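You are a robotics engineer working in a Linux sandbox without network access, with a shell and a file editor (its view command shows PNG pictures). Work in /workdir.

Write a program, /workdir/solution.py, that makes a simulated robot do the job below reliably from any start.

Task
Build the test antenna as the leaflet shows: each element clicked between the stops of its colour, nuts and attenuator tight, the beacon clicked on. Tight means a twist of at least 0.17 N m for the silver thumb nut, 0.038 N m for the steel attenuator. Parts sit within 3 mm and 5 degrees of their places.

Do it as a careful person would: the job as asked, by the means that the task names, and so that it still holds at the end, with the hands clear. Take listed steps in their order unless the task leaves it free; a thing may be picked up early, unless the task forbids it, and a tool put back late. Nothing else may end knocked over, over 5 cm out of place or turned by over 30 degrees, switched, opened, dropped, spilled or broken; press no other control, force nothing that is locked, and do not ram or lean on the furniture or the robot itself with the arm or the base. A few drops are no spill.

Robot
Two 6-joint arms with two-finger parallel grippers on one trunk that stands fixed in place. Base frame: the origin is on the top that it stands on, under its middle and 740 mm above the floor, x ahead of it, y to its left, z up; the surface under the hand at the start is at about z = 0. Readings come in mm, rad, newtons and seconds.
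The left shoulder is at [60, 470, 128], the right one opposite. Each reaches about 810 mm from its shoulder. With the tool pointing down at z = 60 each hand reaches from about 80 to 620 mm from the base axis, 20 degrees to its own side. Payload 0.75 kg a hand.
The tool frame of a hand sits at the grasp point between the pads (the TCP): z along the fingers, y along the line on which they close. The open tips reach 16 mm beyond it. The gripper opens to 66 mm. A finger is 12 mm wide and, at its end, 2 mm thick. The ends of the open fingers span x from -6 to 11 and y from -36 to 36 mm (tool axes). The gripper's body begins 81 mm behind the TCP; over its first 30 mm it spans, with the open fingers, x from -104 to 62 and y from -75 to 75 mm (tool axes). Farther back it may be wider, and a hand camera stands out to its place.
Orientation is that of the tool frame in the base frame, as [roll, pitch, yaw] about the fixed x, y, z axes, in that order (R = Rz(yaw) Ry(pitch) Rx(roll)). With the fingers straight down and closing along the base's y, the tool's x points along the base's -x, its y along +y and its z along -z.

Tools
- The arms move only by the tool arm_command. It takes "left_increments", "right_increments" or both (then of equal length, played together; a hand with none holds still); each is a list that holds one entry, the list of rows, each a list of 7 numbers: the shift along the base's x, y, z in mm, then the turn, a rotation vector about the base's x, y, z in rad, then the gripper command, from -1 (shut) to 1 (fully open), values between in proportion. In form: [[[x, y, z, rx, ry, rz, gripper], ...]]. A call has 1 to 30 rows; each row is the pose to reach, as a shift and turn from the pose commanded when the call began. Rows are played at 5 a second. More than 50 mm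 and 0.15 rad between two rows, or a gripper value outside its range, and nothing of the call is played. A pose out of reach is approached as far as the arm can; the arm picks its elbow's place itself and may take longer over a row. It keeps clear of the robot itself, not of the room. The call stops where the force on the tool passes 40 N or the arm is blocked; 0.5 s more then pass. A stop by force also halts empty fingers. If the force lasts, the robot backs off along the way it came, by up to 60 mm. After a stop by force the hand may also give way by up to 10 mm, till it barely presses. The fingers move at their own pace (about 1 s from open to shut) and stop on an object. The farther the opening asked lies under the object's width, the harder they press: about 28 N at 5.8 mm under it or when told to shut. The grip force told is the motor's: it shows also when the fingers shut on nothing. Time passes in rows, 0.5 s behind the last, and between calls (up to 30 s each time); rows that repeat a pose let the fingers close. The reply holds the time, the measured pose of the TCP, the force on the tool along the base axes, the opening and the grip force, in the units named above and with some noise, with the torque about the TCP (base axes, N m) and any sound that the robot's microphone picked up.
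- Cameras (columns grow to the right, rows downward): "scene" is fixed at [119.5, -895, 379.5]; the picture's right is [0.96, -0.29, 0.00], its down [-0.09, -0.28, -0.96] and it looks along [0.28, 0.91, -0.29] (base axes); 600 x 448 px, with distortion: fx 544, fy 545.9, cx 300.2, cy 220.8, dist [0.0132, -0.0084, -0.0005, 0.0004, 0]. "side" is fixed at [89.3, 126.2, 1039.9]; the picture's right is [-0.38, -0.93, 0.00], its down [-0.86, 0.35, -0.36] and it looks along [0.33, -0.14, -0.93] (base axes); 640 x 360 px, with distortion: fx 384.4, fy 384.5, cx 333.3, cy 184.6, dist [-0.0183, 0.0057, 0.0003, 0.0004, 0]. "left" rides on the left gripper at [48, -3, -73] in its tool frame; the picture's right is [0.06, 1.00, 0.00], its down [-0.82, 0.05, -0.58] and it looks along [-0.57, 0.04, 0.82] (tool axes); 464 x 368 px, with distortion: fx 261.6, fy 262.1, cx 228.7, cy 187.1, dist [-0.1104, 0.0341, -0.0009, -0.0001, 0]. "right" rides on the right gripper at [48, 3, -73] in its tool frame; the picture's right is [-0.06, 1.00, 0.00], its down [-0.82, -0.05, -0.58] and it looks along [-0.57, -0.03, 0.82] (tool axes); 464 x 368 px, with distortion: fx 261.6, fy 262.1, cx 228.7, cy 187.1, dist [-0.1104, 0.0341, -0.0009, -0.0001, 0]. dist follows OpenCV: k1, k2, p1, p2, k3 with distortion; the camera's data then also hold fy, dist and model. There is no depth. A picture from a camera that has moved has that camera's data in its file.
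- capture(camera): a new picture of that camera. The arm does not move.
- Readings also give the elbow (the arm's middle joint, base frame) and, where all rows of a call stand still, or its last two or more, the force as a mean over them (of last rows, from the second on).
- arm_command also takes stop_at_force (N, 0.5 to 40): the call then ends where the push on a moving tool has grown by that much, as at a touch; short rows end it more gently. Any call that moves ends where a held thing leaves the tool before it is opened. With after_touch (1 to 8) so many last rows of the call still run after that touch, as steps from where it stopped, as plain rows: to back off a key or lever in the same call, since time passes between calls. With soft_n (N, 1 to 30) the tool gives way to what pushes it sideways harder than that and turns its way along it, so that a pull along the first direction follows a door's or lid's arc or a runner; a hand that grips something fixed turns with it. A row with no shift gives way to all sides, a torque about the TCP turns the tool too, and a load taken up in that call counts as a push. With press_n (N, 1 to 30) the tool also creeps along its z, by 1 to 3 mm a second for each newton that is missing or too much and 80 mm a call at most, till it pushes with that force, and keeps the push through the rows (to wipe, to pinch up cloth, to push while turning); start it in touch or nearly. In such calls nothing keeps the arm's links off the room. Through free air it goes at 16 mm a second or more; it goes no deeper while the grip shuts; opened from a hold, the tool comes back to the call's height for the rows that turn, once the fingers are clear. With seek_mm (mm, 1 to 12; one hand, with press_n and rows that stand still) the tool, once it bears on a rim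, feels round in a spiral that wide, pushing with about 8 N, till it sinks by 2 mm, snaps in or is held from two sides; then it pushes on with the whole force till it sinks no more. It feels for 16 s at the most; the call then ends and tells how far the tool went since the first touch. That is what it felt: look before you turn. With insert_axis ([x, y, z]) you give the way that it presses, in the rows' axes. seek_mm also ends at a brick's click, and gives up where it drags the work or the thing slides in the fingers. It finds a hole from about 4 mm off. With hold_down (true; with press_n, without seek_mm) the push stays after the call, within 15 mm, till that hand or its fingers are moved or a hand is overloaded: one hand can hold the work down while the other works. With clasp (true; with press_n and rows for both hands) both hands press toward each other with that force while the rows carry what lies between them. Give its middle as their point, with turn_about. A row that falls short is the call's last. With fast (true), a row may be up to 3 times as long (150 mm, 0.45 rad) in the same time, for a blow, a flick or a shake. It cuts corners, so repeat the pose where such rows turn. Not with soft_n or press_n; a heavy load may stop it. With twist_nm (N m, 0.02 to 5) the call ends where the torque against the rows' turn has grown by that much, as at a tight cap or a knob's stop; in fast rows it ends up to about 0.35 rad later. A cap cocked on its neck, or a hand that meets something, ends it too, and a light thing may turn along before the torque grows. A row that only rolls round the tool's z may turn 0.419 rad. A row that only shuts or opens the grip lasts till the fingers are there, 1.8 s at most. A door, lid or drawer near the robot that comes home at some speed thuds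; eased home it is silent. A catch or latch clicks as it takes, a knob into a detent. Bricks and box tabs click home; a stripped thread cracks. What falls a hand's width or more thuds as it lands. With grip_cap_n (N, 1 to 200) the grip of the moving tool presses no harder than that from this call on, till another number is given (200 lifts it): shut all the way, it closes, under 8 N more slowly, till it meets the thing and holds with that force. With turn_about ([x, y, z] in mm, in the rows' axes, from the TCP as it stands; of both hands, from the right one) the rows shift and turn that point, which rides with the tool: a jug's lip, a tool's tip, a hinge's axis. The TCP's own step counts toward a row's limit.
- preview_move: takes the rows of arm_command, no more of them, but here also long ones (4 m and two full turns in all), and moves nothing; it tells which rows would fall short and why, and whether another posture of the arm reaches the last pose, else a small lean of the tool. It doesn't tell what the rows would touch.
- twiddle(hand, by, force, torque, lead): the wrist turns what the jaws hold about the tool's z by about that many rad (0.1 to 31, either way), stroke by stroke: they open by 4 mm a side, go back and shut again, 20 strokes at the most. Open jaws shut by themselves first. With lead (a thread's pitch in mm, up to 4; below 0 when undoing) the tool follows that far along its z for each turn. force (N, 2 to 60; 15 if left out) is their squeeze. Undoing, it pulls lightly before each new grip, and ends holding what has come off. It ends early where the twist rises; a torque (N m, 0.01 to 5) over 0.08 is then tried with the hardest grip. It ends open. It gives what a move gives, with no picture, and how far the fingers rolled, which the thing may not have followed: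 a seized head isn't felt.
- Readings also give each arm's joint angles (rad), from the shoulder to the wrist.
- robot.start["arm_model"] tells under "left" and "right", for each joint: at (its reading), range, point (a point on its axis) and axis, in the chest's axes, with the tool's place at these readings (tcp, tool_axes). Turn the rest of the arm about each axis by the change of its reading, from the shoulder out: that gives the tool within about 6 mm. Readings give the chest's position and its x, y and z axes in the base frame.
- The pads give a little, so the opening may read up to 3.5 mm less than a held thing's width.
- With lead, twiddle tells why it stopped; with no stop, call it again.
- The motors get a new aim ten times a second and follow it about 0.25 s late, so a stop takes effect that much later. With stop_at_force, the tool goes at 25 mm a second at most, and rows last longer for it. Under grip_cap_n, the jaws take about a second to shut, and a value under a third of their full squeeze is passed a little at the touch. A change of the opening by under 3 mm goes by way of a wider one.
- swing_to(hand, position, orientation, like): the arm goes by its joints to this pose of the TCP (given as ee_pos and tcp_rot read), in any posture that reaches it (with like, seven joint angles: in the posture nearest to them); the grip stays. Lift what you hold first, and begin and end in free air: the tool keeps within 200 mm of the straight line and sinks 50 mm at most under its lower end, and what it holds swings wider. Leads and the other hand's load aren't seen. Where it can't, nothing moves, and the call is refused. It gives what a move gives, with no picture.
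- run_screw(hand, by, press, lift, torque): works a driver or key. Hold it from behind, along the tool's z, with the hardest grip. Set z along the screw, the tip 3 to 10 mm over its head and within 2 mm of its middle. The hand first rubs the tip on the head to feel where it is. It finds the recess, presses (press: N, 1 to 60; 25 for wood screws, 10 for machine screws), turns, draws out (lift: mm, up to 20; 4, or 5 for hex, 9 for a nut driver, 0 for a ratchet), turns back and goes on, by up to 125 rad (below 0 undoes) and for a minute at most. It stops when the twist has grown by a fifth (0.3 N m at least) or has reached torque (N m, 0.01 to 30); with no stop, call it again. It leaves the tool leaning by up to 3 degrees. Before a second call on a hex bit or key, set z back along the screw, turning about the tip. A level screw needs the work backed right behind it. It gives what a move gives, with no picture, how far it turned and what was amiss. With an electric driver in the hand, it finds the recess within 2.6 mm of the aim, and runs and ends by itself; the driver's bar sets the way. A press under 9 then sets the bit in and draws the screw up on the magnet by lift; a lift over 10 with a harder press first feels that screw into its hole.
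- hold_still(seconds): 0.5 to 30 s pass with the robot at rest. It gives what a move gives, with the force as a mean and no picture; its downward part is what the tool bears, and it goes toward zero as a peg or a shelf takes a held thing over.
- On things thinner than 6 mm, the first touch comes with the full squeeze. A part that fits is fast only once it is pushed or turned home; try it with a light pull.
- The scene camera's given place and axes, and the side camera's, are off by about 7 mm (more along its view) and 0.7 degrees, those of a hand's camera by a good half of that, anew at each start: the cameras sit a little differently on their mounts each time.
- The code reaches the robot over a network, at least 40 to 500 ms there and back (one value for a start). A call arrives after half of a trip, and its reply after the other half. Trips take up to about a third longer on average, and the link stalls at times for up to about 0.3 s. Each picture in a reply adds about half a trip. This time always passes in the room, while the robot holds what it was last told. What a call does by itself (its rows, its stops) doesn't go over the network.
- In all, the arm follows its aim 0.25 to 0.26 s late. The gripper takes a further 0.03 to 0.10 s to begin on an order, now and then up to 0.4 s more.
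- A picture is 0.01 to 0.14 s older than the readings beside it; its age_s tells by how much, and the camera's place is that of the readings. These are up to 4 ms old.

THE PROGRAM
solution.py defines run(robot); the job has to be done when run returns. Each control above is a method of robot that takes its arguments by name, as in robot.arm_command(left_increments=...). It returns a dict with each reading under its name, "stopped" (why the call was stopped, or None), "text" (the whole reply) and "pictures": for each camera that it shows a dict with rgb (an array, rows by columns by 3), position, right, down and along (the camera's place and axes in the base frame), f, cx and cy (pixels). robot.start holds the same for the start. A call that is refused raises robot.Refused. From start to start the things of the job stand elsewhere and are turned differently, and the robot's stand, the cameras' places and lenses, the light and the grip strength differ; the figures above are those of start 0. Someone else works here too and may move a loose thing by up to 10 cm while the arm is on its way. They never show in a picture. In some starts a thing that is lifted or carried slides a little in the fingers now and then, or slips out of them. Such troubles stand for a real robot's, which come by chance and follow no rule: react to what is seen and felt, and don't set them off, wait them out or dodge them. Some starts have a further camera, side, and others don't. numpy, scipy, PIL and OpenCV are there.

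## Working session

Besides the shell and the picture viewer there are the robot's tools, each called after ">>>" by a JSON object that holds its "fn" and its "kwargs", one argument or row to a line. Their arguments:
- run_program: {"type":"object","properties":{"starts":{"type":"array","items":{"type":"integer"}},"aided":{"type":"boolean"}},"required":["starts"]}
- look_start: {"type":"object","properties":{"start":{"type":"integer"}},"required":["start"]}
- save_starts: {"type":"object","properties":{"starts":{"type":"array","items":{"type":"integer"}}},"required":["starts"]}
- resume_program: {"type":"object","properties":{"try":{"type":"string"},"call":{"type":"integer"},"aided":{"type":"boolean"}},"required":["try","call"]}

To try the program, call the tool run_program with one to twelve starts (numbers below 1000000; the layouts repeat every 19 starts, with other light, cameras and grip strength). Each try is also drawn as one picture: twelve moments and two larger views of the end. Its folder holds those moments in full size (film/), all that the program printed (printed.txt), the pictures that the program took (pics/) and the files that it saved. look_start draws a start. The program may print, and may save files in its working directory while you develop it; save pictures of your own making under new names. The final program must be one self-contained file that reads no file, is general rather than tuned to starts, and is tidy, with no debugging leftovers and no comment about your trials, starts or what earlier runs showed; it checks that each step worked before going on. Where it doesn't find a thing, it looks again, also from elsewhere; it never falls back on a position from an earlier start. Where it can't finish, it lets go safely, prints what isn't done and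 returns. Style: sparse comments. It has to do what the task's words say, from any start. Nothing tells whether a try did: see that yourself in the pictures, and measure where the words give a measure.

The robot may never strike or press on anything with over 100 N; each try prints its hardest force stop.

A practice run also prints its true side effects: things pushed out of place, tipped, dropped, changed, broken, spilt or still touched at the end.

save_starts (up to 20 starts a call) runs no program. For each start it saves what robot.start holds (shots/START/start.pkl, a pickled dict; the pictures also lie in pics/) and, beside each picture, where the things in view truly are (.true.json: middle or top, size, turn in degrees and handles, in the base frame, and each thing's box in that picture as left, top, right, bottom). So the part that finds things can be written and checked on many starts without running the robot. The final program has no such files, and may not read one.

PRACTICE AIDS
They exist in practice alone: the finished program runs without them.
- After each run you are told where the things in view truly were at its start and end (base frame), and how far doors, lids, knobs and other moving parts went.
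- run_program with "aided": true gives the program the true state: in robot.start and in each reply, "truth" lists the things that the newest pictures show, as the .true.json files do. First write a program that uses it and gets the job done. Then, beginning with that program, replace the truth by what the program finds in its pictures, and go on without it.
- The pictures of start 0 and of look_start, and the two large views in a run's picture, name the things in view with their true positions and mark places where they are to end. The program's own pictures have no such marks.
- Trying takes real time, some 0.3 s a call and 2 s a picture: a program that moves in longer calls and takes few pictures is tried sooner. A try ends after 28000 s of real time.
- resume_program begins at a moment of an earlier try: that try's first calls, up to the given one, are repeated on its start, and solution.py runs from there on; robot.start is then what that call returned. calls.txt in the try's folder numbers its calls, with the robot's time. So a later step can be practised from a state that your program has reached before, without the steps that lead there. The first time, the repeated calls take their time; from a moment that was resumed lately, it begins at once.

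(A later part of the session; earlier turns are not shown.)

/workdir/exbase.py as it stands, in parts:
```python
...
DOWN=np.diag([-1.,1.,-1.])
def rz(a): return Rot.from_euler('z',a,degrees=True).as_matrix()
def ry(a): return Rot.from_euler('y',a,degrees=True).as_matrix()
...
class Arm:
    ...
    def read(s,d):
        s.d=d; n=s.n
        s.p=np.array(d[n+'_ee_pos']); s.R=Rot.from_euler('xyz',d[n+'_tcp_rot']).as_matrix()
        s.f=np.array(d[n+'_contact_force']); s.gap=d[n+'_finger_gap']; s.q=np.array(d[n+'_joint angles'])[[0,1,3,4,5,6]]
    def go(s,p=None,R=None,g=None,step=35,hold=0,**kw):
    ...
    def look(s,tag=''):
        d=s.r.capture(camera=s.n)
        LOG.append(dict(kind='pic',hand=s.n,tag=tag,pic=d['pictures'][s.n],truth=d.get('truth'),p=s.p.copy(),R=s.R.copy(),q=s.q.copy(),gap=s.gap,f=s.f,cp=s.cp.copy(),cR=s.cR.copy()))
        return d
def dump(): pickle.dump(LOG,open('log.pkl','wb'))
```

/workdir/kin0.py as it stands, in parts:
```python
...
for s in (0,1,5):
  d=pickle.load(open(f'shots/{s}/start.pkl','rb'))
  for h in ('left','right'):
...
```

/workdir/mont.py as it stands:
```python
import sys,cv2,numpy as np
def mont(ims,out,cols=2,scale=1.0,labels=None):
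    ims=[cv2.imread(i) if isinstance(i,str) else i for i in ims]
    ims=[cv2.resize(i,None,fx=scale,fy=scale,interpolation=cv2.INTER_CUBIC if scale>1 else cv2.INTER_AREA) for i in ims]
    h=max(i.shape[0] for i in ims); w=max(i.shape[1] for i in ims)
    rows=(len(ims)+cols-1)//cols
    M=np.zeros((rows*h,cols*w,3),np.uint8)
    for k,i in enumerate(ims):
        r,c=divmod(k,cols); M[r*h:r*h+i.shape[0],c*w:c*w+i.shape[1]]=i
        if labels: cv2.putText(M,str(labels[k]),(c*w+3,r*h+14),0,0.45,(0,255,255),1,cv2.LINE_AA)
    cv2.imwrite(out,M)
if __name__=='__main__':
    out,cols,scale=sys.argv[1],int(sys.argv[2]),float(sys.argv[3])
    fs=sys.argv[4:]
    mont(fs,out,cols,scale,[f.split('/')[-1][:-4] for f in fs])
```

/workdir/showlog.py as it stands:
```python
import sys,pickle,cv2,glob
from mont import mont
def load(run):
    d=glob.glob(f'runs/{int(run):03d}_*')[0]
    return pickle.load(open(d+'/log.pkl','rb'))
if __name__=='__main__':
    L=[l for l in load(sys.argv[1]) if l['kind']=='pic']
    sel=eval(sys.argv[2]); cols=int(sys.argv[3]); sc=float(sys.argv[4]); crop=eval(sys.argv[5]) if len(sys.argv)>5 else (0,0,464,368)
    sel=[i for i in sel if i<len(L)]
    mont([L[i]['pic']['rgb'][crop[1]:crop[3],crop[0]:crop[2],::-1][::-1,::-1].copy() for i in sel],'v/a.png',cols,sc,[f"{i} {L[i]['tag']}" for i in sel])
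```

View /workdir/v/a.png

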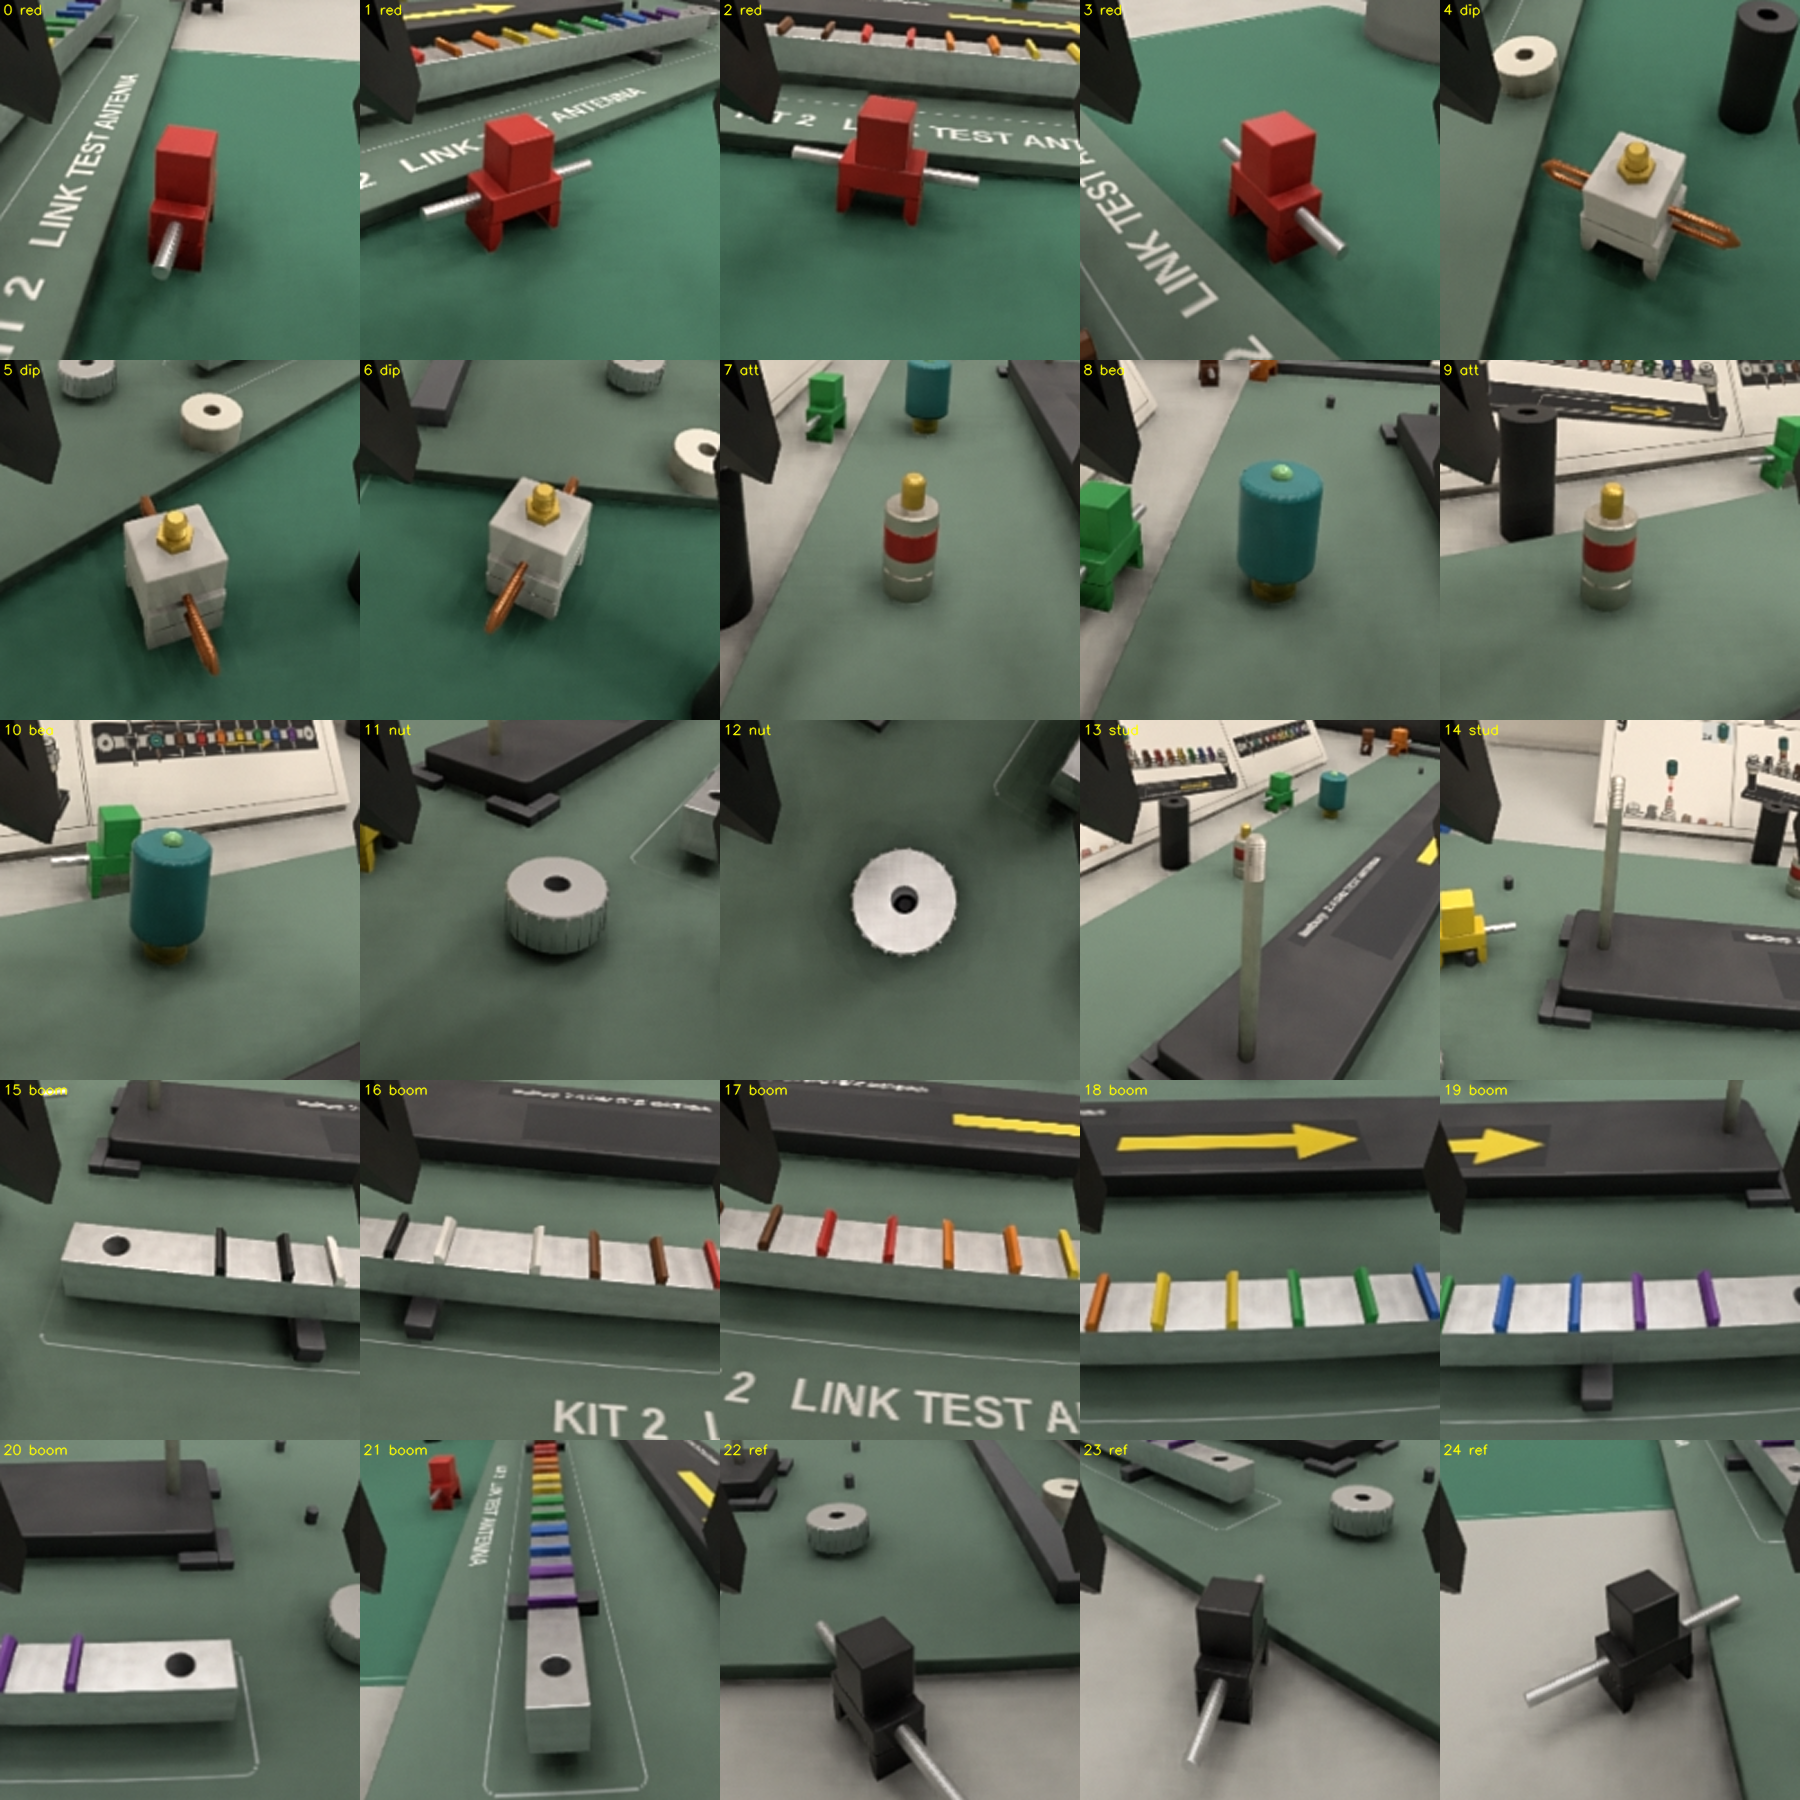

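```bash
cd /workdir; cat exbase.py > solution.py; cat >> solution.py <<'E'
def run(robot):
    t0=time.time()
    R=Arm(robot,'right'); L=Arm(robot,'left')
    R.go([300,-330,240],DOWN)
    for A,s in ((L,1),(R,-1)):
        for x,y,z,yaw,pitch,g in ((330,300,230,0,-20,1),(170,280,230,0,-20,1),(170,90,230,0,-20,1),(310,110,230,0,-10,1),(440,130,230,0,10,1),(480,300,230,0,0,1),
                (380,130,160,-60,10,1),(360,100,160,-90,-10,0),(330,20,160,-30,25,1),(330,120,160,45,10,-0.55),(330,60,160,90,0,1),(300,140,150,0,0,-1),(280,140,75,0,15,1),(300,330,240,-30,0,1)):
            if A.cp[2]<140: A.go([A.cp[0],A.cp[1],170])
            if A.go([x,s*y,z],rz(s*yaw)@ry(-pitch)@DOWN,g=g,hold=3 if g!=A.g else 1) is None: continue
            A.look('s')
    dump(); print('real',time.time()-t0)
E
```

```text
(no output)
```

>>> {"fn": "run_program", "kwargs": {
  "starts": [1,18,23,101],
  "aided": true
}}

```text
start 1: the program ran to its end; ended at 70 s after 59 calls; force stops 0; side effects: none; picture: runs/006_start1/film.png
truly, at the start (base frame, mm): aluminium boom middle [273.0, 40.0, 24.0], turned -90.0 degrees; black post middle [154.0, 259.0, 23.0], turned 96.0 degrees; cream bush middle [237.0, 255.0, 14.0], turned -11.0 degrees; black post middle [502.0, 107.0, 23.0], turned -18.0 degrees; cream bush middle [323.0, -303.0, 14.0], turned -79.0 degrees; silver thumb nut middle [295.0, 276.0, 15.0], turned -90.0 degrees; silver thumb nut middle [295.0, -196.0, 15.0], turned -90.0 degrees; black reflector middle [206.0, -213.0, 16.0], turned 121.0 degrees; white dipole middle [192.0, 312.0, 20.0], turned 70.0 degrees; brown director middle [516.0, -263.0, 16.0], turned 17.0 degrees; red director middle [205.0, 65.0, 16.0], turned -7.0 degrees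; orange director middle [473.0, -259.0, 24.0], turned -15.0 degrees; yellow director middle [363.0, 282.0, 24.0], turned -156.0 degrees; green director middle [502.0, -24.0, 16.0], turned 172.0 degrees; blue director middle [500.0, 355.0, 16.0], turned 171.0 degrees; purple director middle [365.0, 393.0, 24.0], turned 167.0 degrees
truly, at the end (base frame, mm): aluminium boom middle [273.0, 40.0, 24.0], turned -90.0 degrees; black post middle [154.0, 259.0, 23.0], turned 96.0 degrees; cream bush middle [237.0, 255.0, 14.0], turned -11.0 degrees; black post middle [502.0, 107.0, 23.0], turned -18.0 degrees; cream bush middle [323.0, -303.0, 14.0], turned -79.0 degrees; silver thumb nut middle [295.0, 276.0, 15.0], turned -90.0 degrees; silver thumb nut middle [295.0, -196.0, 15.0], turned -90.0 degrees; black reflector middle [206.0, -213.0, 16.0], turned 121.0 degrees; white dipole middle [192.0, 312.0, 20.0], turned 70.0 degrees; brown director middle [516.0, -263.0, 16.0], turned 17.0 degrees; red director middle [205.0, 65.0, 16.0], turned -7.0 degrees; orange director middle [473.0, -259.0, 24.0], turned -15.0 degrees; yellow director middle [363.0, 282.0, 24.0], turned -156.0 degrees; green director middle [502.0, -24.0, 16.0], turned 172.0 degrees; blue director middle [500.0, 355.0, 16.0], turned 171.0 degrees; purple director middle [365.0, 393.0, 24.0], turned 167.0 degrees
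real 77.74011945724487

start 18: the program ran to its end; ended at 91 s after 59 calls; force stops 0; side effects: none; picture: runs/006_start18/film.png
truly, at the start (base frame, mm): aluminium boom middle [188.0, -63.0, 14.0], turned 100.0 degrees; black post middle [456.0, -15.0, 31.0], turned -134.0 degrees; cream bush middle [293.0, 64.0, 14.0], turned 123.0 degrees; black post middle [262.0, -183.0, 31.0], turned 122.0 degrees; cream bush middle [281.0, -255.0, 14.0], turned -91.0 degrees; silver thumb nut middle [295.0, 126.0, 15.0], turned -90.0 degrees; silver thumb nut middle [295.0, -346.0, 15.0], turned -90.0 degrees; black reflector middle [182.0, -330.0, 16.0], turned -20.0 degrees; white dipole middle [438.0, 138.0, 28.0], turned 114.0 degrees; brown director middle [368.0, -396.0, 24.0], turned -63.0 degrees; red director middle [534.0, 142.0, 16.0], turned -65.0 degrees; orange director middle [239.0, -334.0, 24.0], turned -120.0 degrees; yellow director middle [176.0, 216.0, 16.0], turned 79.0 degrees; blue director middle [293.0, -81.0, 24.0], turned -72.0 degrees; purple director middle [304.0, 175.0, 24.0], turned -128.0 degrees; steel attenuator middle [450.0, -50.0, 25.0], turned -90.0 degrees
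truly, at the end (base frame, mm): aluminium boom middle [188.0, -63.0, 14.0], turned 100.0 degrees; black post middle [456.0, -15.0, 31.0], turned -134.0 degrees; cream bush middle [293.0, 64.0, 14.0], turned 123.0 degrees; black post middle [262.0, -183.0, 31.0], turned 122.0 degrees; cream bush middle [281.0, -255.0, 14.0], turned -91.0 degrees; silver thumb nut middle [295.0, 126.0, 15.0], turned -90.0 degrees; silver thumb nut middle [295.0, -346.0, 15.0], turned -90.0 degrees; black reflector middle [182.0, -330.0, 16.0], turned -20.0 degrees; white dipole middle [438.0, 138.0, 28.0], turned 114.0 degrees; brown director middle [368.0, -396.0, 24.0], turned -63.0 degrees; red director middle [534.0, 142.0, 16.0], turned -65.0 degrees; orange director middle [239.0, -334.0, 24.0], turned -120.0 degrees; yellow director middle [176.0, 216.0, 16.0], turned 79.0 degrees; blue director middle [293.0, -81.0, 24.0], turned -72.0 degrees; purple director middle [304.0, 175.0, 24.0], turned -128.0 degrees; steel attenuator middle [450.0, -50.0, 25.0], turned -90.0 degrees
real 91.11724615097046

start 23: the program ran to its end; ended at 75 s after 59 calls; force stops 0; side effects: none; picture: runs/006_start23/film.png
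truly, at the start (base frame, mm): aluminium boom middle [273.0, -60.0, 24.0], turned -90.0 degrees; black post middle [470.0, 70.0, 31.0], turned -128.0 degrees; cream bush middle [425.0, 176.0, 14.0], turned -27.0 degrees; black post middle [161.0, -41.0, 23.0], turned -150.0 degrees; cream bush middle [238.0, -133.0, 14.0], turned 8.0 degrees; silver thumb nut middle [312.0, 173.0, 15.0], turned -63.0 degrees; silver thumb nut middle [295.0, -296.0, 15.0], turned -90.0 degrees; black reflector middle [503.0, -344.0, 16.0], turned -96.0 degrees; white dipole middle [508.0, 266.0, 22.0], turned 130.0 degrees; brown director middle [339.0, -360.0, 24.0], turned 120.0 degrees; red director middle [194.0, 153.0, 7.0], turned -25.0 degrees; orange director middle [508.0, -415.0, 16.0], turned -114.0 degrees; yellow director middle [194.0, 235.0, 16.0], turned -150.0 degrees; green director middle [203.0, -318.0, 16.0], turned -149.0 degrees; blue director middle [530.0, 188.0, 16.0], turned 101.0 degrees; purple director middle [212.0, -15.0, 20.0], turned 140.0 degrees
truly, at the end (base frame, mm): aluminium boom middle [273.0, -60.0, 24.0], turned -90.0 degrees; black post middle [470.0, 70.0, 31.0], turned -128.0 degrees; cream bush middle [425.0, 176.0, 14.0], turned -27.0 degrees; black post middle [161.0, -41.0, 23.0], turned -150.0 degrees; cream bush middle [238.0, -133.0, 14.0], turned 8.0 degrees; silver thumb nut middle [312.0, 173.0, 15.0], turned -63.0 degrees; silver thumb nut middle [295.0, -296.0, 15.0], turned -90.0 degrees; black reflector middle [503.0, -344.0, 16.0], turned -96.0 degrees; white dipole middle [508.0, 266.0, 22.0], turned 130.0 degrees; brown director middle [339.0, -360.0, 24.0], turned 120.0 degrees; red director middle [194.0,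 153.0, 7.0], turned -25.0 degrees; orange director middle [508.0, -415.0, 16.0], turned -114.0 degrees; yellow director middle [194.0, 235.0, 16.0], turned -150.0 degrees; green director middle [203.0, -318.0, 16.0], turned -149.0 degrees; blue director middle [530.0, 188.0, 16.0], turned 101.0 degrees; purple director middle [212.0, -15.0, 20.0], turned 140.0 degrees
real 82.58938336372375

start 101: the program ran to its end; ended at 67 s after 59 calls; force stops 0; side effects: none; picture: runs/006_start101/film.png
truly, at the start (base frame, mm): aluminium boom middle [273.0, -60.0, 24.0], turned -90.0 degrees; black post middle [383.0, 188.0, 31.0], turned 33.0 degrees; cream bush middle [490.0, 73.0, 12.0], turned 86.0 degrees; black post middle [159.0, -71.0, 23.0], turned 126.0 degrees; cream bush middle [139.0, -25.0, 6.0], turned 15.0 degrees; silver thumb nut middle [295.0, 176.0, 15.0], turned -90.0 degrees; silver thumb nut middle [295.0, -296.0, 15.0], turned -90.0 degrees; black reflector middle [207.0, -269.0, 16.0], turned 108.0 degrees; white dipole middle [199.0, 240.0, 20.0], turned -26.0 degrees; brown director middle [375.0, -333.0, 24.0], turned -89.0 degrees; red director middle [258.0, 231.0, 24.0], turned 26.0 degrees; orange director middle [184.0, -320.0, 16.0], turned 94.0 degrees; yellow director middle [501.0, 275.0, 16.0], turned 93.0 degrees; green director middle [507.0, -65.0, 7.0], turned -140.0 degrees; blue director middle [200.0, 82.0, 16.0], turned -116.0 degrees; purple director middle [466.0, 194.0, 24.0], turned 123.0 degrees
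truly, at the end (base frame, mm): aluminium boom middle [273.0, -60.0, 24.0], turned -90.0 degrees; black post middle [383.0, 188.0, 31.0], turned 33.0 degrees; cream bush middle [490.0, 73.0, 12.0], turned 86.0 degrees; black post middle [159.0, -71.0, 23.0], turned 126.0 degrees; cream bush middle [139.0, -25.0, 6.0], turned 15.0 degrees; silver thumb nut middle [295.0, 176.0, 15.0], turned -90.0 degrees; silver thumb nut middle [295.0, -296.0, 15.0], turned -90.0 degrees; black reflector middle [207.0, -269.0, 16.0], turned 108.0 degrees; white dipole middle [199.0, 240.0, 20.0], turned -26.0 degrees; brown director middle [375.0, -333.0, 24.0], turned -89.0 degrees; red director middle [258.0, 231.0, 24.0], turned 26.0 degrees; orange director middle [184.0, -320.0, 16.0], turned 94.0 degrees; yellow director middle [501.0, 275.0, 16.0], turned 93.0 degrees; green director middle [507.0, -65.0, 7.0], turned -140.0 degrees; blue director middle [200.0, 82.0, 16.0], turned -116.0 degrees; purple director middle [466.0, 194.0, 24.0], turned 123.0 degrees
real 75.53644442558289
```

```bash
cd /workdir; ls -l --full-time runs/*/log.pkl runs/*/solution.py; python3 showlog.py $(ls runs | tail -4 | head -1| cut -c1-3) "range(0,14)" 4 1
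```

```text
-rw-r--r-- 1 agent agent     2059 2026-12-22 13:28:46.170945121 +0000 runs/003_start0/solution.py
-rw-r--r-- 1 agent agent 13232169 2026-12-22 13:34:59.002928377 +0000 runs/005_start1/log.pkl
-rw-r--r-- 1 agent agent     4238 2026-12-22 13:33:14.206933084 +0000 runs/005_start1/solution.py
-rw-r--r-- 1 agent agent 14572892 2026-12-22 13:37:43.338920997 +0000 runs/006_start1/log.pkl
-rw-r--r-- 1 agent agent     3596 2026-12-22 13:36:23.936699304 +0000 runs/006_start1/solution.py
-rw-r--r-- 1 agent agent 14572858 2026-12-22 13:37:41.122921097 +0000 runs/006_start101/log.pkl
-rw-r--r-- 1 agent agent     3596 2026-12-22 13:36:23.683705076 +0000 runs/006_start101/solution.py
-rw-r--r-- 1 agent agent 14573035 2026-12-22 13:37:57.238920373 +0000 runs/006_start18/log.pkl
-rw-r--r-- 1 agent agent     3596 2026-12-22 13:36:24.725034426 +0000 runs/006_start18/solution.py
-rw-r--r-- 1 agent agent 14572941 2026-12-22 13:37:47.506920810 +0000 runs/006_start23/log.pkl
-rw-r--r-- 1 agent agent     3596 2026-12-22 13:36:22.543321298 +0000 runs/006_start23/solution.py
```

View /workdir/v/a.png

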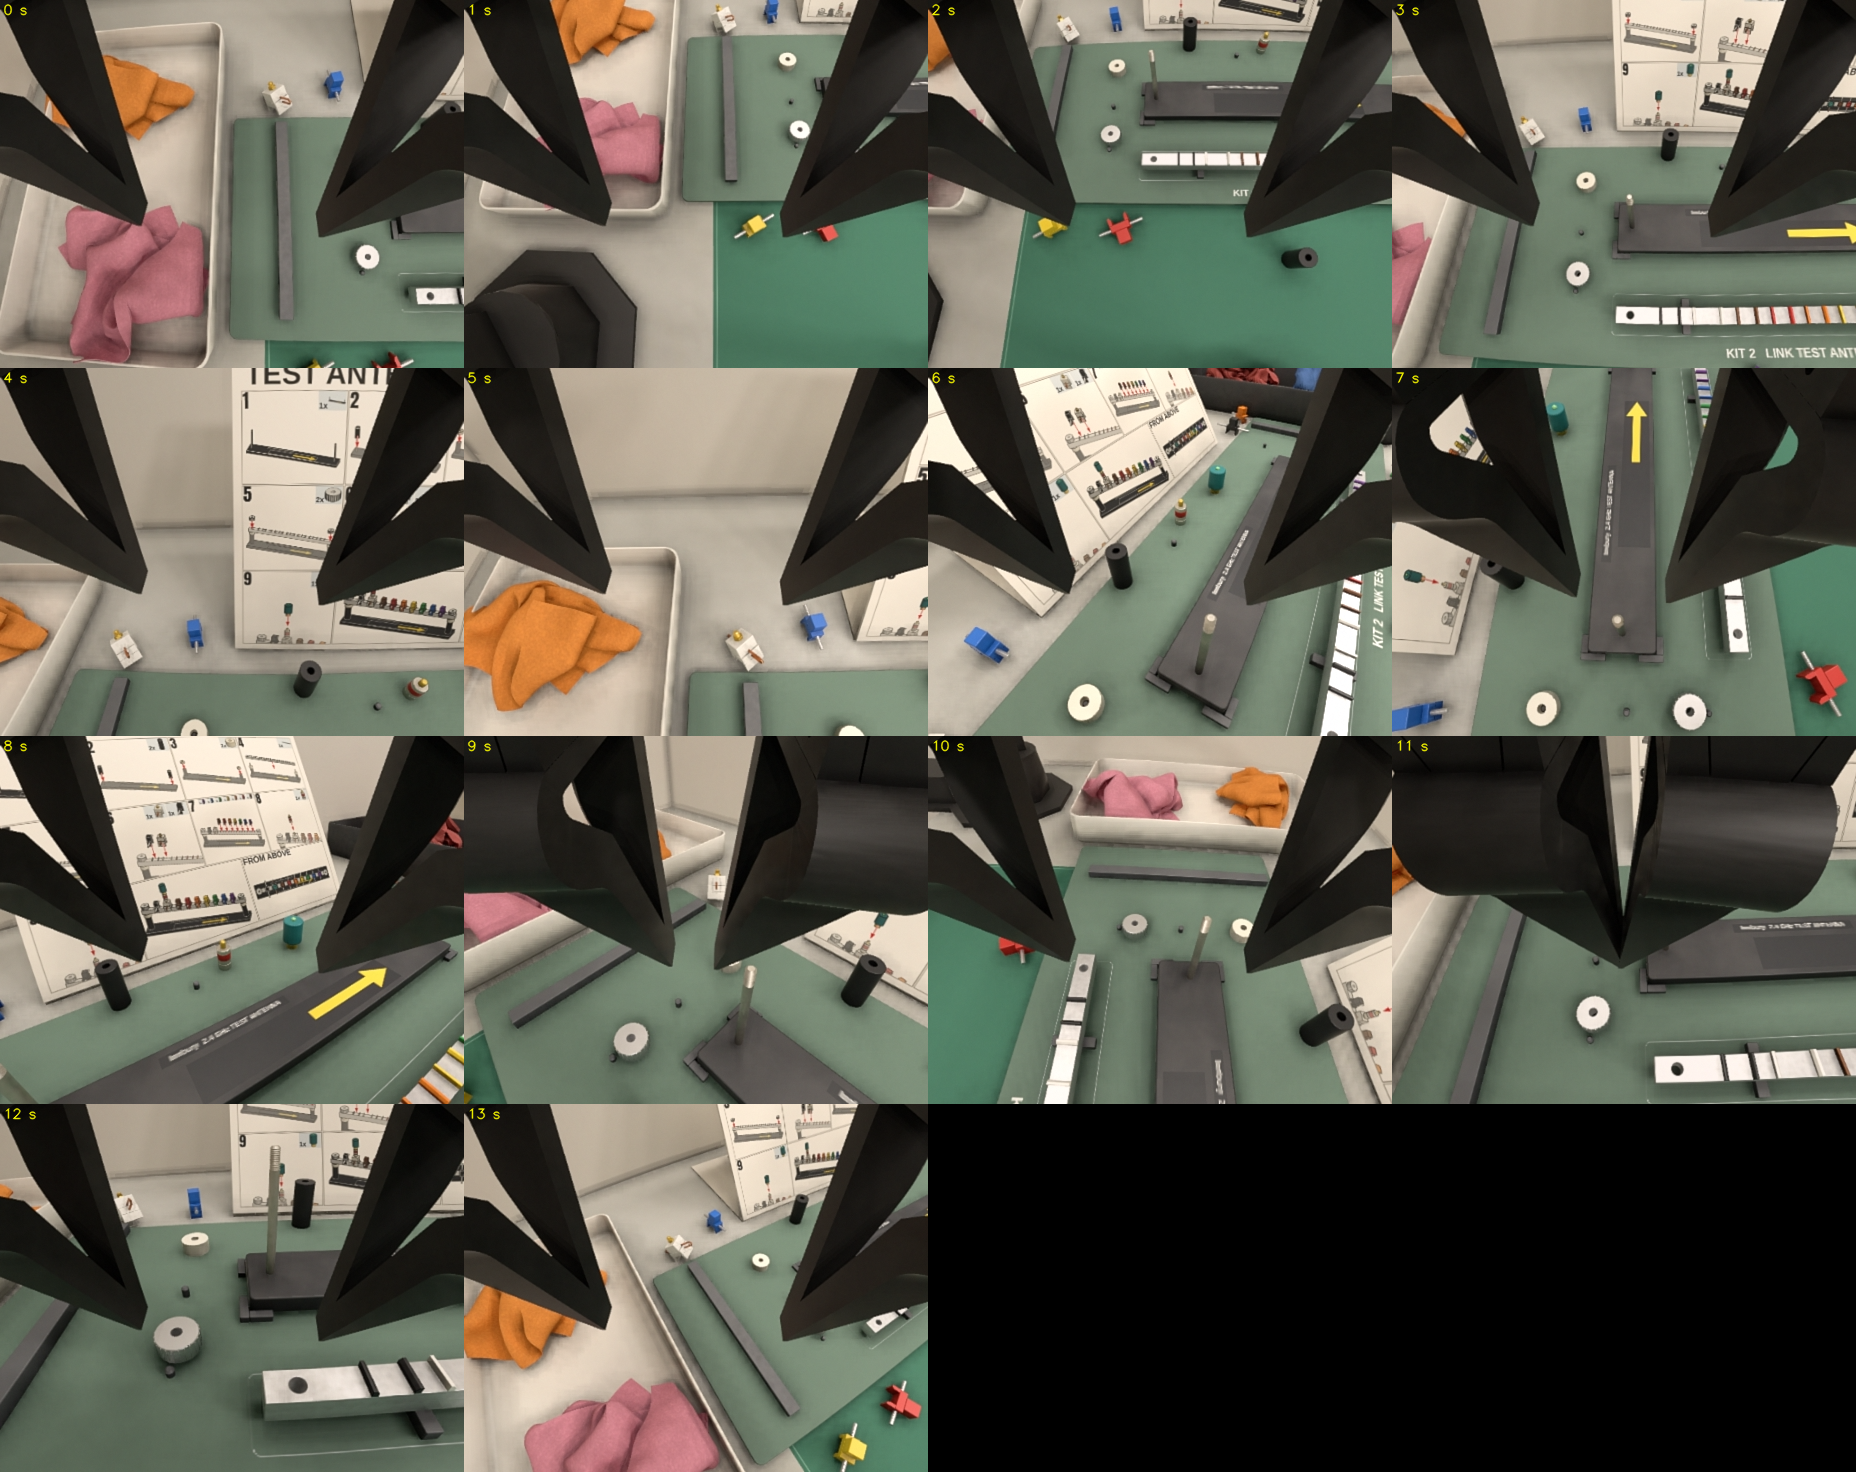

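```bash
cd /workdir; mkdir -p src; cat > src/10_geom.py <<'E'
"""Builds the test antenna: posts, bushes, boom, nuts, elements, attenuator and beacon."""
import itertools

import cv2
import numpy as np
from scipy.spatial import ConvexHull
from scipy.spatial.transform import Rotation

cv2.setNumThreads(1)

# ---------------------------------------------------------------- geometry (mm, poses are 4 x 4)

EX, EY, EZ = np.eye(3)
DEG = np.pi / 180
DOWN = np.diag([-1.0, 1.0, -1.0])
norm = np.linalg.norm


def unit(v):
    v = np.asarray(v, float)
    return v / (norm(v, axis=-1, keepdims=True) + 1e-12)


def skew(v):
    return np.array([[0, -v[2], v[1]], [v[2], 0, -v[0]], [-v[1], v[0], 0]])


def rot(v):
    return cv2.Rodrigues(np.array(v, float))[0]


def rotvec(R):
    return Rotation.from_matrix(R[:3, :3]).as_rotvec()


def rx(deg):
    return rot(EX * deg * DEG)


def ry(deg):
    return rot(EY * deg * DEG)


def rz(deg):
    return rot(EZ * deg * DEG)


def angle(a, b):
    return np.arccos(np.clip(unit(a) @ unit(b), -1, 1)) / DEG


def onto(a, b):
    return rot(unit(np.cross(a, b)) * angle(a, b) * DEG)


def pose(p=(0, 0, 0), R=np.eye(3)):
    T = np.eye(4)
    T[:3, :3], T[:3, 3] = R, p
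    return T


def inv(T):
    return pose(-T[:3, 3] @ T[:3, :3], T[:3, :3].T)


def at(T, P):
    return np.asarray(P, float) @ T[:3, :3].T + T[:3, 3]


def shifted(T, v):
    return pose(T[:3, 3] + v, T[:3, :3])


def turned(T, R, about):
    return pose(about + R @ (T[:3, 3] - about), R @ T[:3, :3])


def step(x):
    return pose(x[:3], rot(x[3:]))


def unstep(T):
    return np.r_[T[:3, 3], rotvec(T)]


def adjoint(T):
    A = np.zeros((6, 6))
    A[:3, :3] = A[3:, 3:] = T[:3, :3]
    A[:3, 3:] = skew(T[:3, 3]) @ T[:3, :3]
    return A


def spread(mm, deg):
    return np.diag(np.r_[np.ones(3) * mm, np.ones(3) * deg * DEG] ** 2)


E
cat > fit0.py <<'E'
exec(open('src/10_geom.py').read())
import pickle,sys
from scipy.optimize import least_squares
np.set_printoptions(precision=2, suppress=True, linewidth=200)
def fk(n,q):
    s=-1 if n=='left' else 1; q=q/DEG
    R=rz(s*q[0])@ry(q[1]); p=np.array([60,-470*s,128.])+R@[59.5,0,300]
    R=R@ry(q[2]); p=p+R@[0,0,300]
    R=R@rz(s*q[3])@ry(q[4])@rz(s*q[5])
    return pose(p+R@[0,0,199.9],R)
def proj(pic,X):
    x=X[...,0]/X[...,2];y=X[...,1]/X[...,2];k1,k2,p1,p2,_=pic['dist'];r=x*x+y*y;k=1+k1*r+k2*r*r
    return np.stack([pic['cx']+pic['f']*(x*k+2*p1*x*y+p2*(r+2*x*x)),pic['cy']+pic['fy']*(y*k+p1*(r+2*y*y)+2*p2*x*y)],-1)
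def bx(a,b): return np.array(list(itertools.product(*zip(a,b))),float)
def verts(t):
    s=np.array(t['size'])/2;n=t['name']
    if 'director' in n or 'reflector' in n: return np.r_[bx((-7,-12,-16),(7,12,1)),bx((-7,-7,1),(7,7,16)),bx((-1.5,-s[1],-4),(1.5,s[1],-1))]
    if 'boom' in n: return bx((-190,-7.5,-9.5),(190,7.5,5.5))
    if 'dipole' in n or 'atten' in n: return None
    a=np.arange(24)*15*DEG
    return np.concatenate([np.c_[s[0]*np.cos(a),s[0]*np.sin(a),a*0+z] for z in (-s[2],s[2])])
def obs(l):
    O=[]
    for t in l['truth']:
        b=t.get('box')
        if isinstance(b,dict): b=b.get(l['hand'])
        if not b or t['tilt'] or verts(t) is None: continue
        O.append((verts(t)@rz(t['yaw']).T+t['centre'],np.array(b,float)))
    return O
if __name__=='__main__':
  out={}
  for runs in (['005_start1','006_start1'],['006_start18'],['006_start23'],['006_start101']):
    LL=[dict(l,key=(r,i)) for r in runs for i,l in enumerate([l for l in pickle.load(open(f'runs/{r}/log.pkl','rb')) if l['kind']=='pic'])]
    for h in ('left','right'):
        L=[l for l in LL if l['hand']==h]
        for l in L: l['O']=obs(l)
        p=L[0]['pic']; M=inv(pose(L[0]['p'],L[0]['R']))@pose(p['position'],np.c_[p['right'],p['down'],p['along']]); M=step(unstep(M))
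        def cam(x,l): return fk(h,l['q']+x[:6]*DEG)@M@step(np.r_[x[6:9],x[9:12]*DEG])
        def r1(C,l):
            r=[np.zeros(0)]
            for V,b in l['O']:
                u=proj(l['pic'],at(inv(C),V)); e=np.r_[u.min(0),u.max(0)]-b+[.5,.5,-.5,-.5]
                r.append(np.clip(e,-200,200)[(b>0)&(b<[463,367,463,367])])
            return np.concatenate(r)
        f=lambda x:np.concatenate([r1(cam(x,l),l) for l in L]+[x[:6]/4,x[6:9]/4,x[9:]/.6])
        x=least_squares(f,np.zeros(12),loss='soft_l1').x; x=least_squares(f,x,loss='cauchy').x
        print(runs[-1],h,x,'med',np.median(abs(f(x))).round(2))
        for l in L:
            C=cam(x,l); g=lambda y:np.r_[r1(C@step(y*[1,1,1,DEG,DEG,DEG]),l),y/[6,6,6,1.5,1.5,1.5]]
            y=least_squares(g,np.zeros(6),loss='cauchy').x; C=C@step(y*[1,1,1,DEG,DEG,DEG]); out[l['key']]=C
            if runs[-1]=='006_start23':
                E=fk(h,l['q']+x[:6]*DEG)
                print('   ',len(l['O']),y,np.median(abs(g(y))).round(2),E[:3,3]-l['p'],rotvec(E[:3,:3]@l['R'].T)/DEG)
  pickle.dump(out,open('cams0.pkl','wb'))
E
python3 -c "
import pickle
L=[l for l in pickle.load(open('runs/006_start18/log.pkl','rb')) if l['kind']=='pic']
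print(L[6]['truth'][:2]); print({t['name']:(t['size'],t['centre']) for l in L for t in l['truth'] if 'director' not in t['name']})"
export OMP_NUM_THREADS=1; time python3 fit0.py
```

```text
[{'name': 'aluminium boom', 'centre': [188.0, -63.0, 14.0], 'size': [380.0, 15.0, 19.0], 'yaw': 100.0, 'tilt': 6, 'foot_top_z': [0.0, 27.0]}, {'name': 'black post', 'centre': [456.0, -15.0, 31.0], 'size': [20.0, 20.0, 46.0], 'yaw': -134.0, 'tilt': 0, 'foot_top_z': [8.0, 54.0]}]
{'aluminium boom': ([380.0, 15.0, 19.0], [188.0, -63.0, 14.0]), 'black post': ([20.0, 20.0, 46.0], [262.0, -183.0, 31.0]), 'cream bush': ([24.0, 24.0, 12.0], [281.0, -255.0, 14.0]), 'silver thumb nut': ([25.0, 25.0, 14.0], [295.0, -346.0, 15.0]), 'black reflector': ([14.0, 68.0, 32.0], [182.0, -330.0, 16.0]), 'white dipole': ([22.0, 62.0, 39.0], [438.0, 138.0, 28.0]), 'steel attenuator': ([14.0, 14.0, 34.0], [450.0, -50.0, 25.0])}
006_start1 left [0. 0. 0. 0. 0. 0. 0. 0. 0. 0. 0. 0.] med 0.0
006_start1 right [0. 0. 0. 0. 0. 0. 0. 0. 0. 0. 0. 0.] med 0.0
006_start18 left [0. 0. 0. 0. 0. 0. 0. 0. 0. 0. 0. 0.] med 0.0
006_start18 right [0. 0. 0. 0. 0. 0. 0. 0. 0. 0. 0. 0.] med 0.0
006_start23 left [0. 0. 0. 0. 0. 0. 0. 0. 0. 0. 0. 0.] med 0.0
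    0 [0. 0. 0. 0. 0. 0.] 0.0 [-0.3   0.74  0.13] [ 0.01  0.1  -0.04]
    0 [0. 0. 0. 0. 0. 0.] 0.0 [-0.21 -0.22 -0.47] [0.02 0.09 0.01]
    0 [0. 0. 0. 0. 0. 0.] 0.0 [ 0.    0.14 -0.54] [ 0.11  0.07 -0.02]
    0 [0. 0. 0. 0. 0. 0.] 0.0 [-0.29  0.21  0.17] [-0.03  0.1  -0.07]
    0 [0. 0. 0. 0. 0. 0.] 0.0 [0.33 0.32 0.03] [ 0.04 -0.04 -0.08]
    0 [0. 0. 0. 0. 0. 0.] 0.0 [ 0.09 -0.19 -0.38] [ 0.03  0.11 -0.1 ]
    0 [0. 0. 0. 0. 0. 0.] 0.0 [-0.38 -0.14 -0.41] [ 0.    0.03 -0.16]
    0 [0. 0. 0. 0. 0. 0.] 0.0 [ 0.17 -0.23 -0.57] [ 0.06  0.01 -0.07]
    0 [0. 0. 0. 0. 0. 0.] 0.0 [-0.41 -0.36 -0.09] [-0.01  0.06 -0.18]
    0 [0. 0. 0. 0. 0. 0.] 0.0 [-0.26  0.45 -0.38] [-0.05  0.15 -0.07]
    0 [0. 0. 0. 0. 0. 0.] 0.0 [ 0.09  0.08 -0.43] [-0.07 -0.01  0.02]
    0 [0. 0. 0. 0. 0. 0.] 0.0 [-0.01  0.02  0.16] [-0.06  0.12 -0.02]
    0 [0. 0. 0. 0. 0. 0.] 0.0 [-0.14  0.28  0.06] [ 0.04  0.03 -0.09]
    0 [0. 0. 0. 0. 0. 0.] 0.0 [-0.32 -0.24 -0.64] [ 0.02  0.08 -0.16]
006_start23 right [0. 0. 0. 0. 0. 0. 0. 0. 0. 0. 0. 0.] med 0.0
    0 [0. 0. 0. 0. 0. 0.] 0.0 [-0.15  0.11 -0.57] [-0.05  0.02  0.04]
    0 [0. 0. 0. 0. 0. 0.] 0.0 [-0.13  0.11 -0.07] [ 0.08  0.09 -0.04]
    0 [0. 0. 0. 0. 0. 0.] 0.0 [0.05 0.23 0.05] [ 0.08  0.02 -0.03]
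    0 [0. 0. 0. 0. 0. 0.] 0.0 [-0.09 -0.32 -0.22] [-0.07  0.13  0.  ]
    0 [0. 0. 0. 0. 0. 0.] 0.0 [-0.17 -0.15  0.14] [-0.02 -0.02 -0.01]
    0 [0. 0. 0. 0. 0. 0.] 0.0 [-0.28 -0.47  0.09] [-0.01 -0.02 -0.  ]
    0 [0. 0. 0. 0. 0. 0.] 0.0 [ 0.62 -0.41  0.12] [ 0.01 -0.03 -0.09]
    0 [0. 0. 0. 0. 0. 0.] 0.0 [ 0.22 -0.21  0.2 ] [ 0.04 -0.   -0.03]
    0 [0. 0. 0. 0. 0. 0.] 0.0 [ 0.03 -0.12 -0.27] [-0.08  0.03  0.12]
    0 [0. 0. 0. 0. 0. 0.] 0.0 [-0.01 -0.09 -0.14] [-0.04  0.04  0.14]
    0 [0. 0. 0. 0. 0. 0.] 0.0 [-0.13 -0.01  0.32] [0.05 0.02 0.09]
    0 [0. 0. 0. 0. 0. 0.] 0.0 [-0.24  0.36 -0.05] [0.08 0.04 0.16]
    0 [0. 0. 0. 0. 0. 0.] 0.0 [-0.2  -0.37 -0.53] [-0.06  0.06  0.13]
    0 [0. 0. 0. 0. 0. 0.] 0.0 [ 0.24 -0.22 -0.25] [-0.06  0.05  0.01]
006_start101 left [0. 0. 0. 0. 0. 0. 0. 0. 0. 0. 0. 0.] med 0.0
006_start101 right [0. 0. 0. 0. 0. 0. 0. 0. 0. 0. 0. 0.] med 0.0
real	0m3.264s
user	0m1.582s
sys	0m0.201s
```

```bash
cd /workdir; cat > ortho0.py <<'E'
from fit0 import *
import json,os
Y0=[-60,40,-110,-60,-60,-10,-60,-60,40,40,-60,-60,-10,40,40,-60,-110,-110,-110]
S=1.6
xs=np.arange(760,-60,-1/S); ys=np.arange(560,-560,-1/S)
G=np.stack(np.meshgrid(xs,ys,indexing='ij'),-1)
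st=[]
for s in sorted(map(int,os.listdir('shots'))):
    d=pickle.load(open(f'shots/{s}/start.pkl','rb'))
    p=d['pictures']['side']; l=dict(pic=p,truth=json.load(open(f'shots/{s}/pics/000_side.true.json'))['things'])
    O=obs(l); C0=step(unstep(pose(p['position'],np.c_[p['right'],p['down'],p['along']])))
    def g(y):
        C=C0@step(y*[1,1,1,DEG,DEG,DEG]); r=[y/[7,7,10,1,1,1]]
        for V,b in O:
            u=proj(p,at(inv(C),V)); r.append(np.r_[u.min(0),u.max(0)]-b+[.5,.5,-.5,-.5])
        return np.concatenate(r)
    y=least_squares(g,np.zeros(6),loss='cauchy').x; C=C0@step(y*[1,1,1,DEG,DEG,DEG])
    if s<3: print(y,np.median(g(y)[6:].reshape(-1,4),0))
    X=np.dstack([G+[0,Y0[s%19]],G[...,0]*0+8]); u=proj(p,at(inv(C),X)).astype('f4')
    if p['position'][2]<1200: st.append(cv2.remap(p['rgb'],u[...,0],u[...,1],cv2.INTER_CUBIC,borderValue=(128,128,128)))
im=np.sort(np.array(st),0)[int(len(st)*.6)][...,::-1].copy()
for x in range(0,760,50):
    r=int((760-x)*S); cv2.putText(im,str(x),(0,r),0,.45,(0,0,255)); im[r,::8]=(0,0,255)
for y in range(-550,551,50):
    c=int((560-y)*S); cv2.putText(im,str(y),(c,12),0,.45,(0,0,255)); im[::8,c]=(0,0,255)
cv2.imwrite('v/a.png',im)
E
python3 ortho0.py
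```

```text
[ 1.01 -1.79 -1.53 -0.02 -0.1  -0.48] [ 0.3   0.64 -0.23 -0.32]
[ 0.68  1.45 -3.18  0.28  0.22  0.19] [ 0.37  0.31 -0.34 -0.32]
[ 1.63 -0.19  8.1   0.39  0.06  0.07] [ 0.67  0.26 -0.44 -0.22]
```

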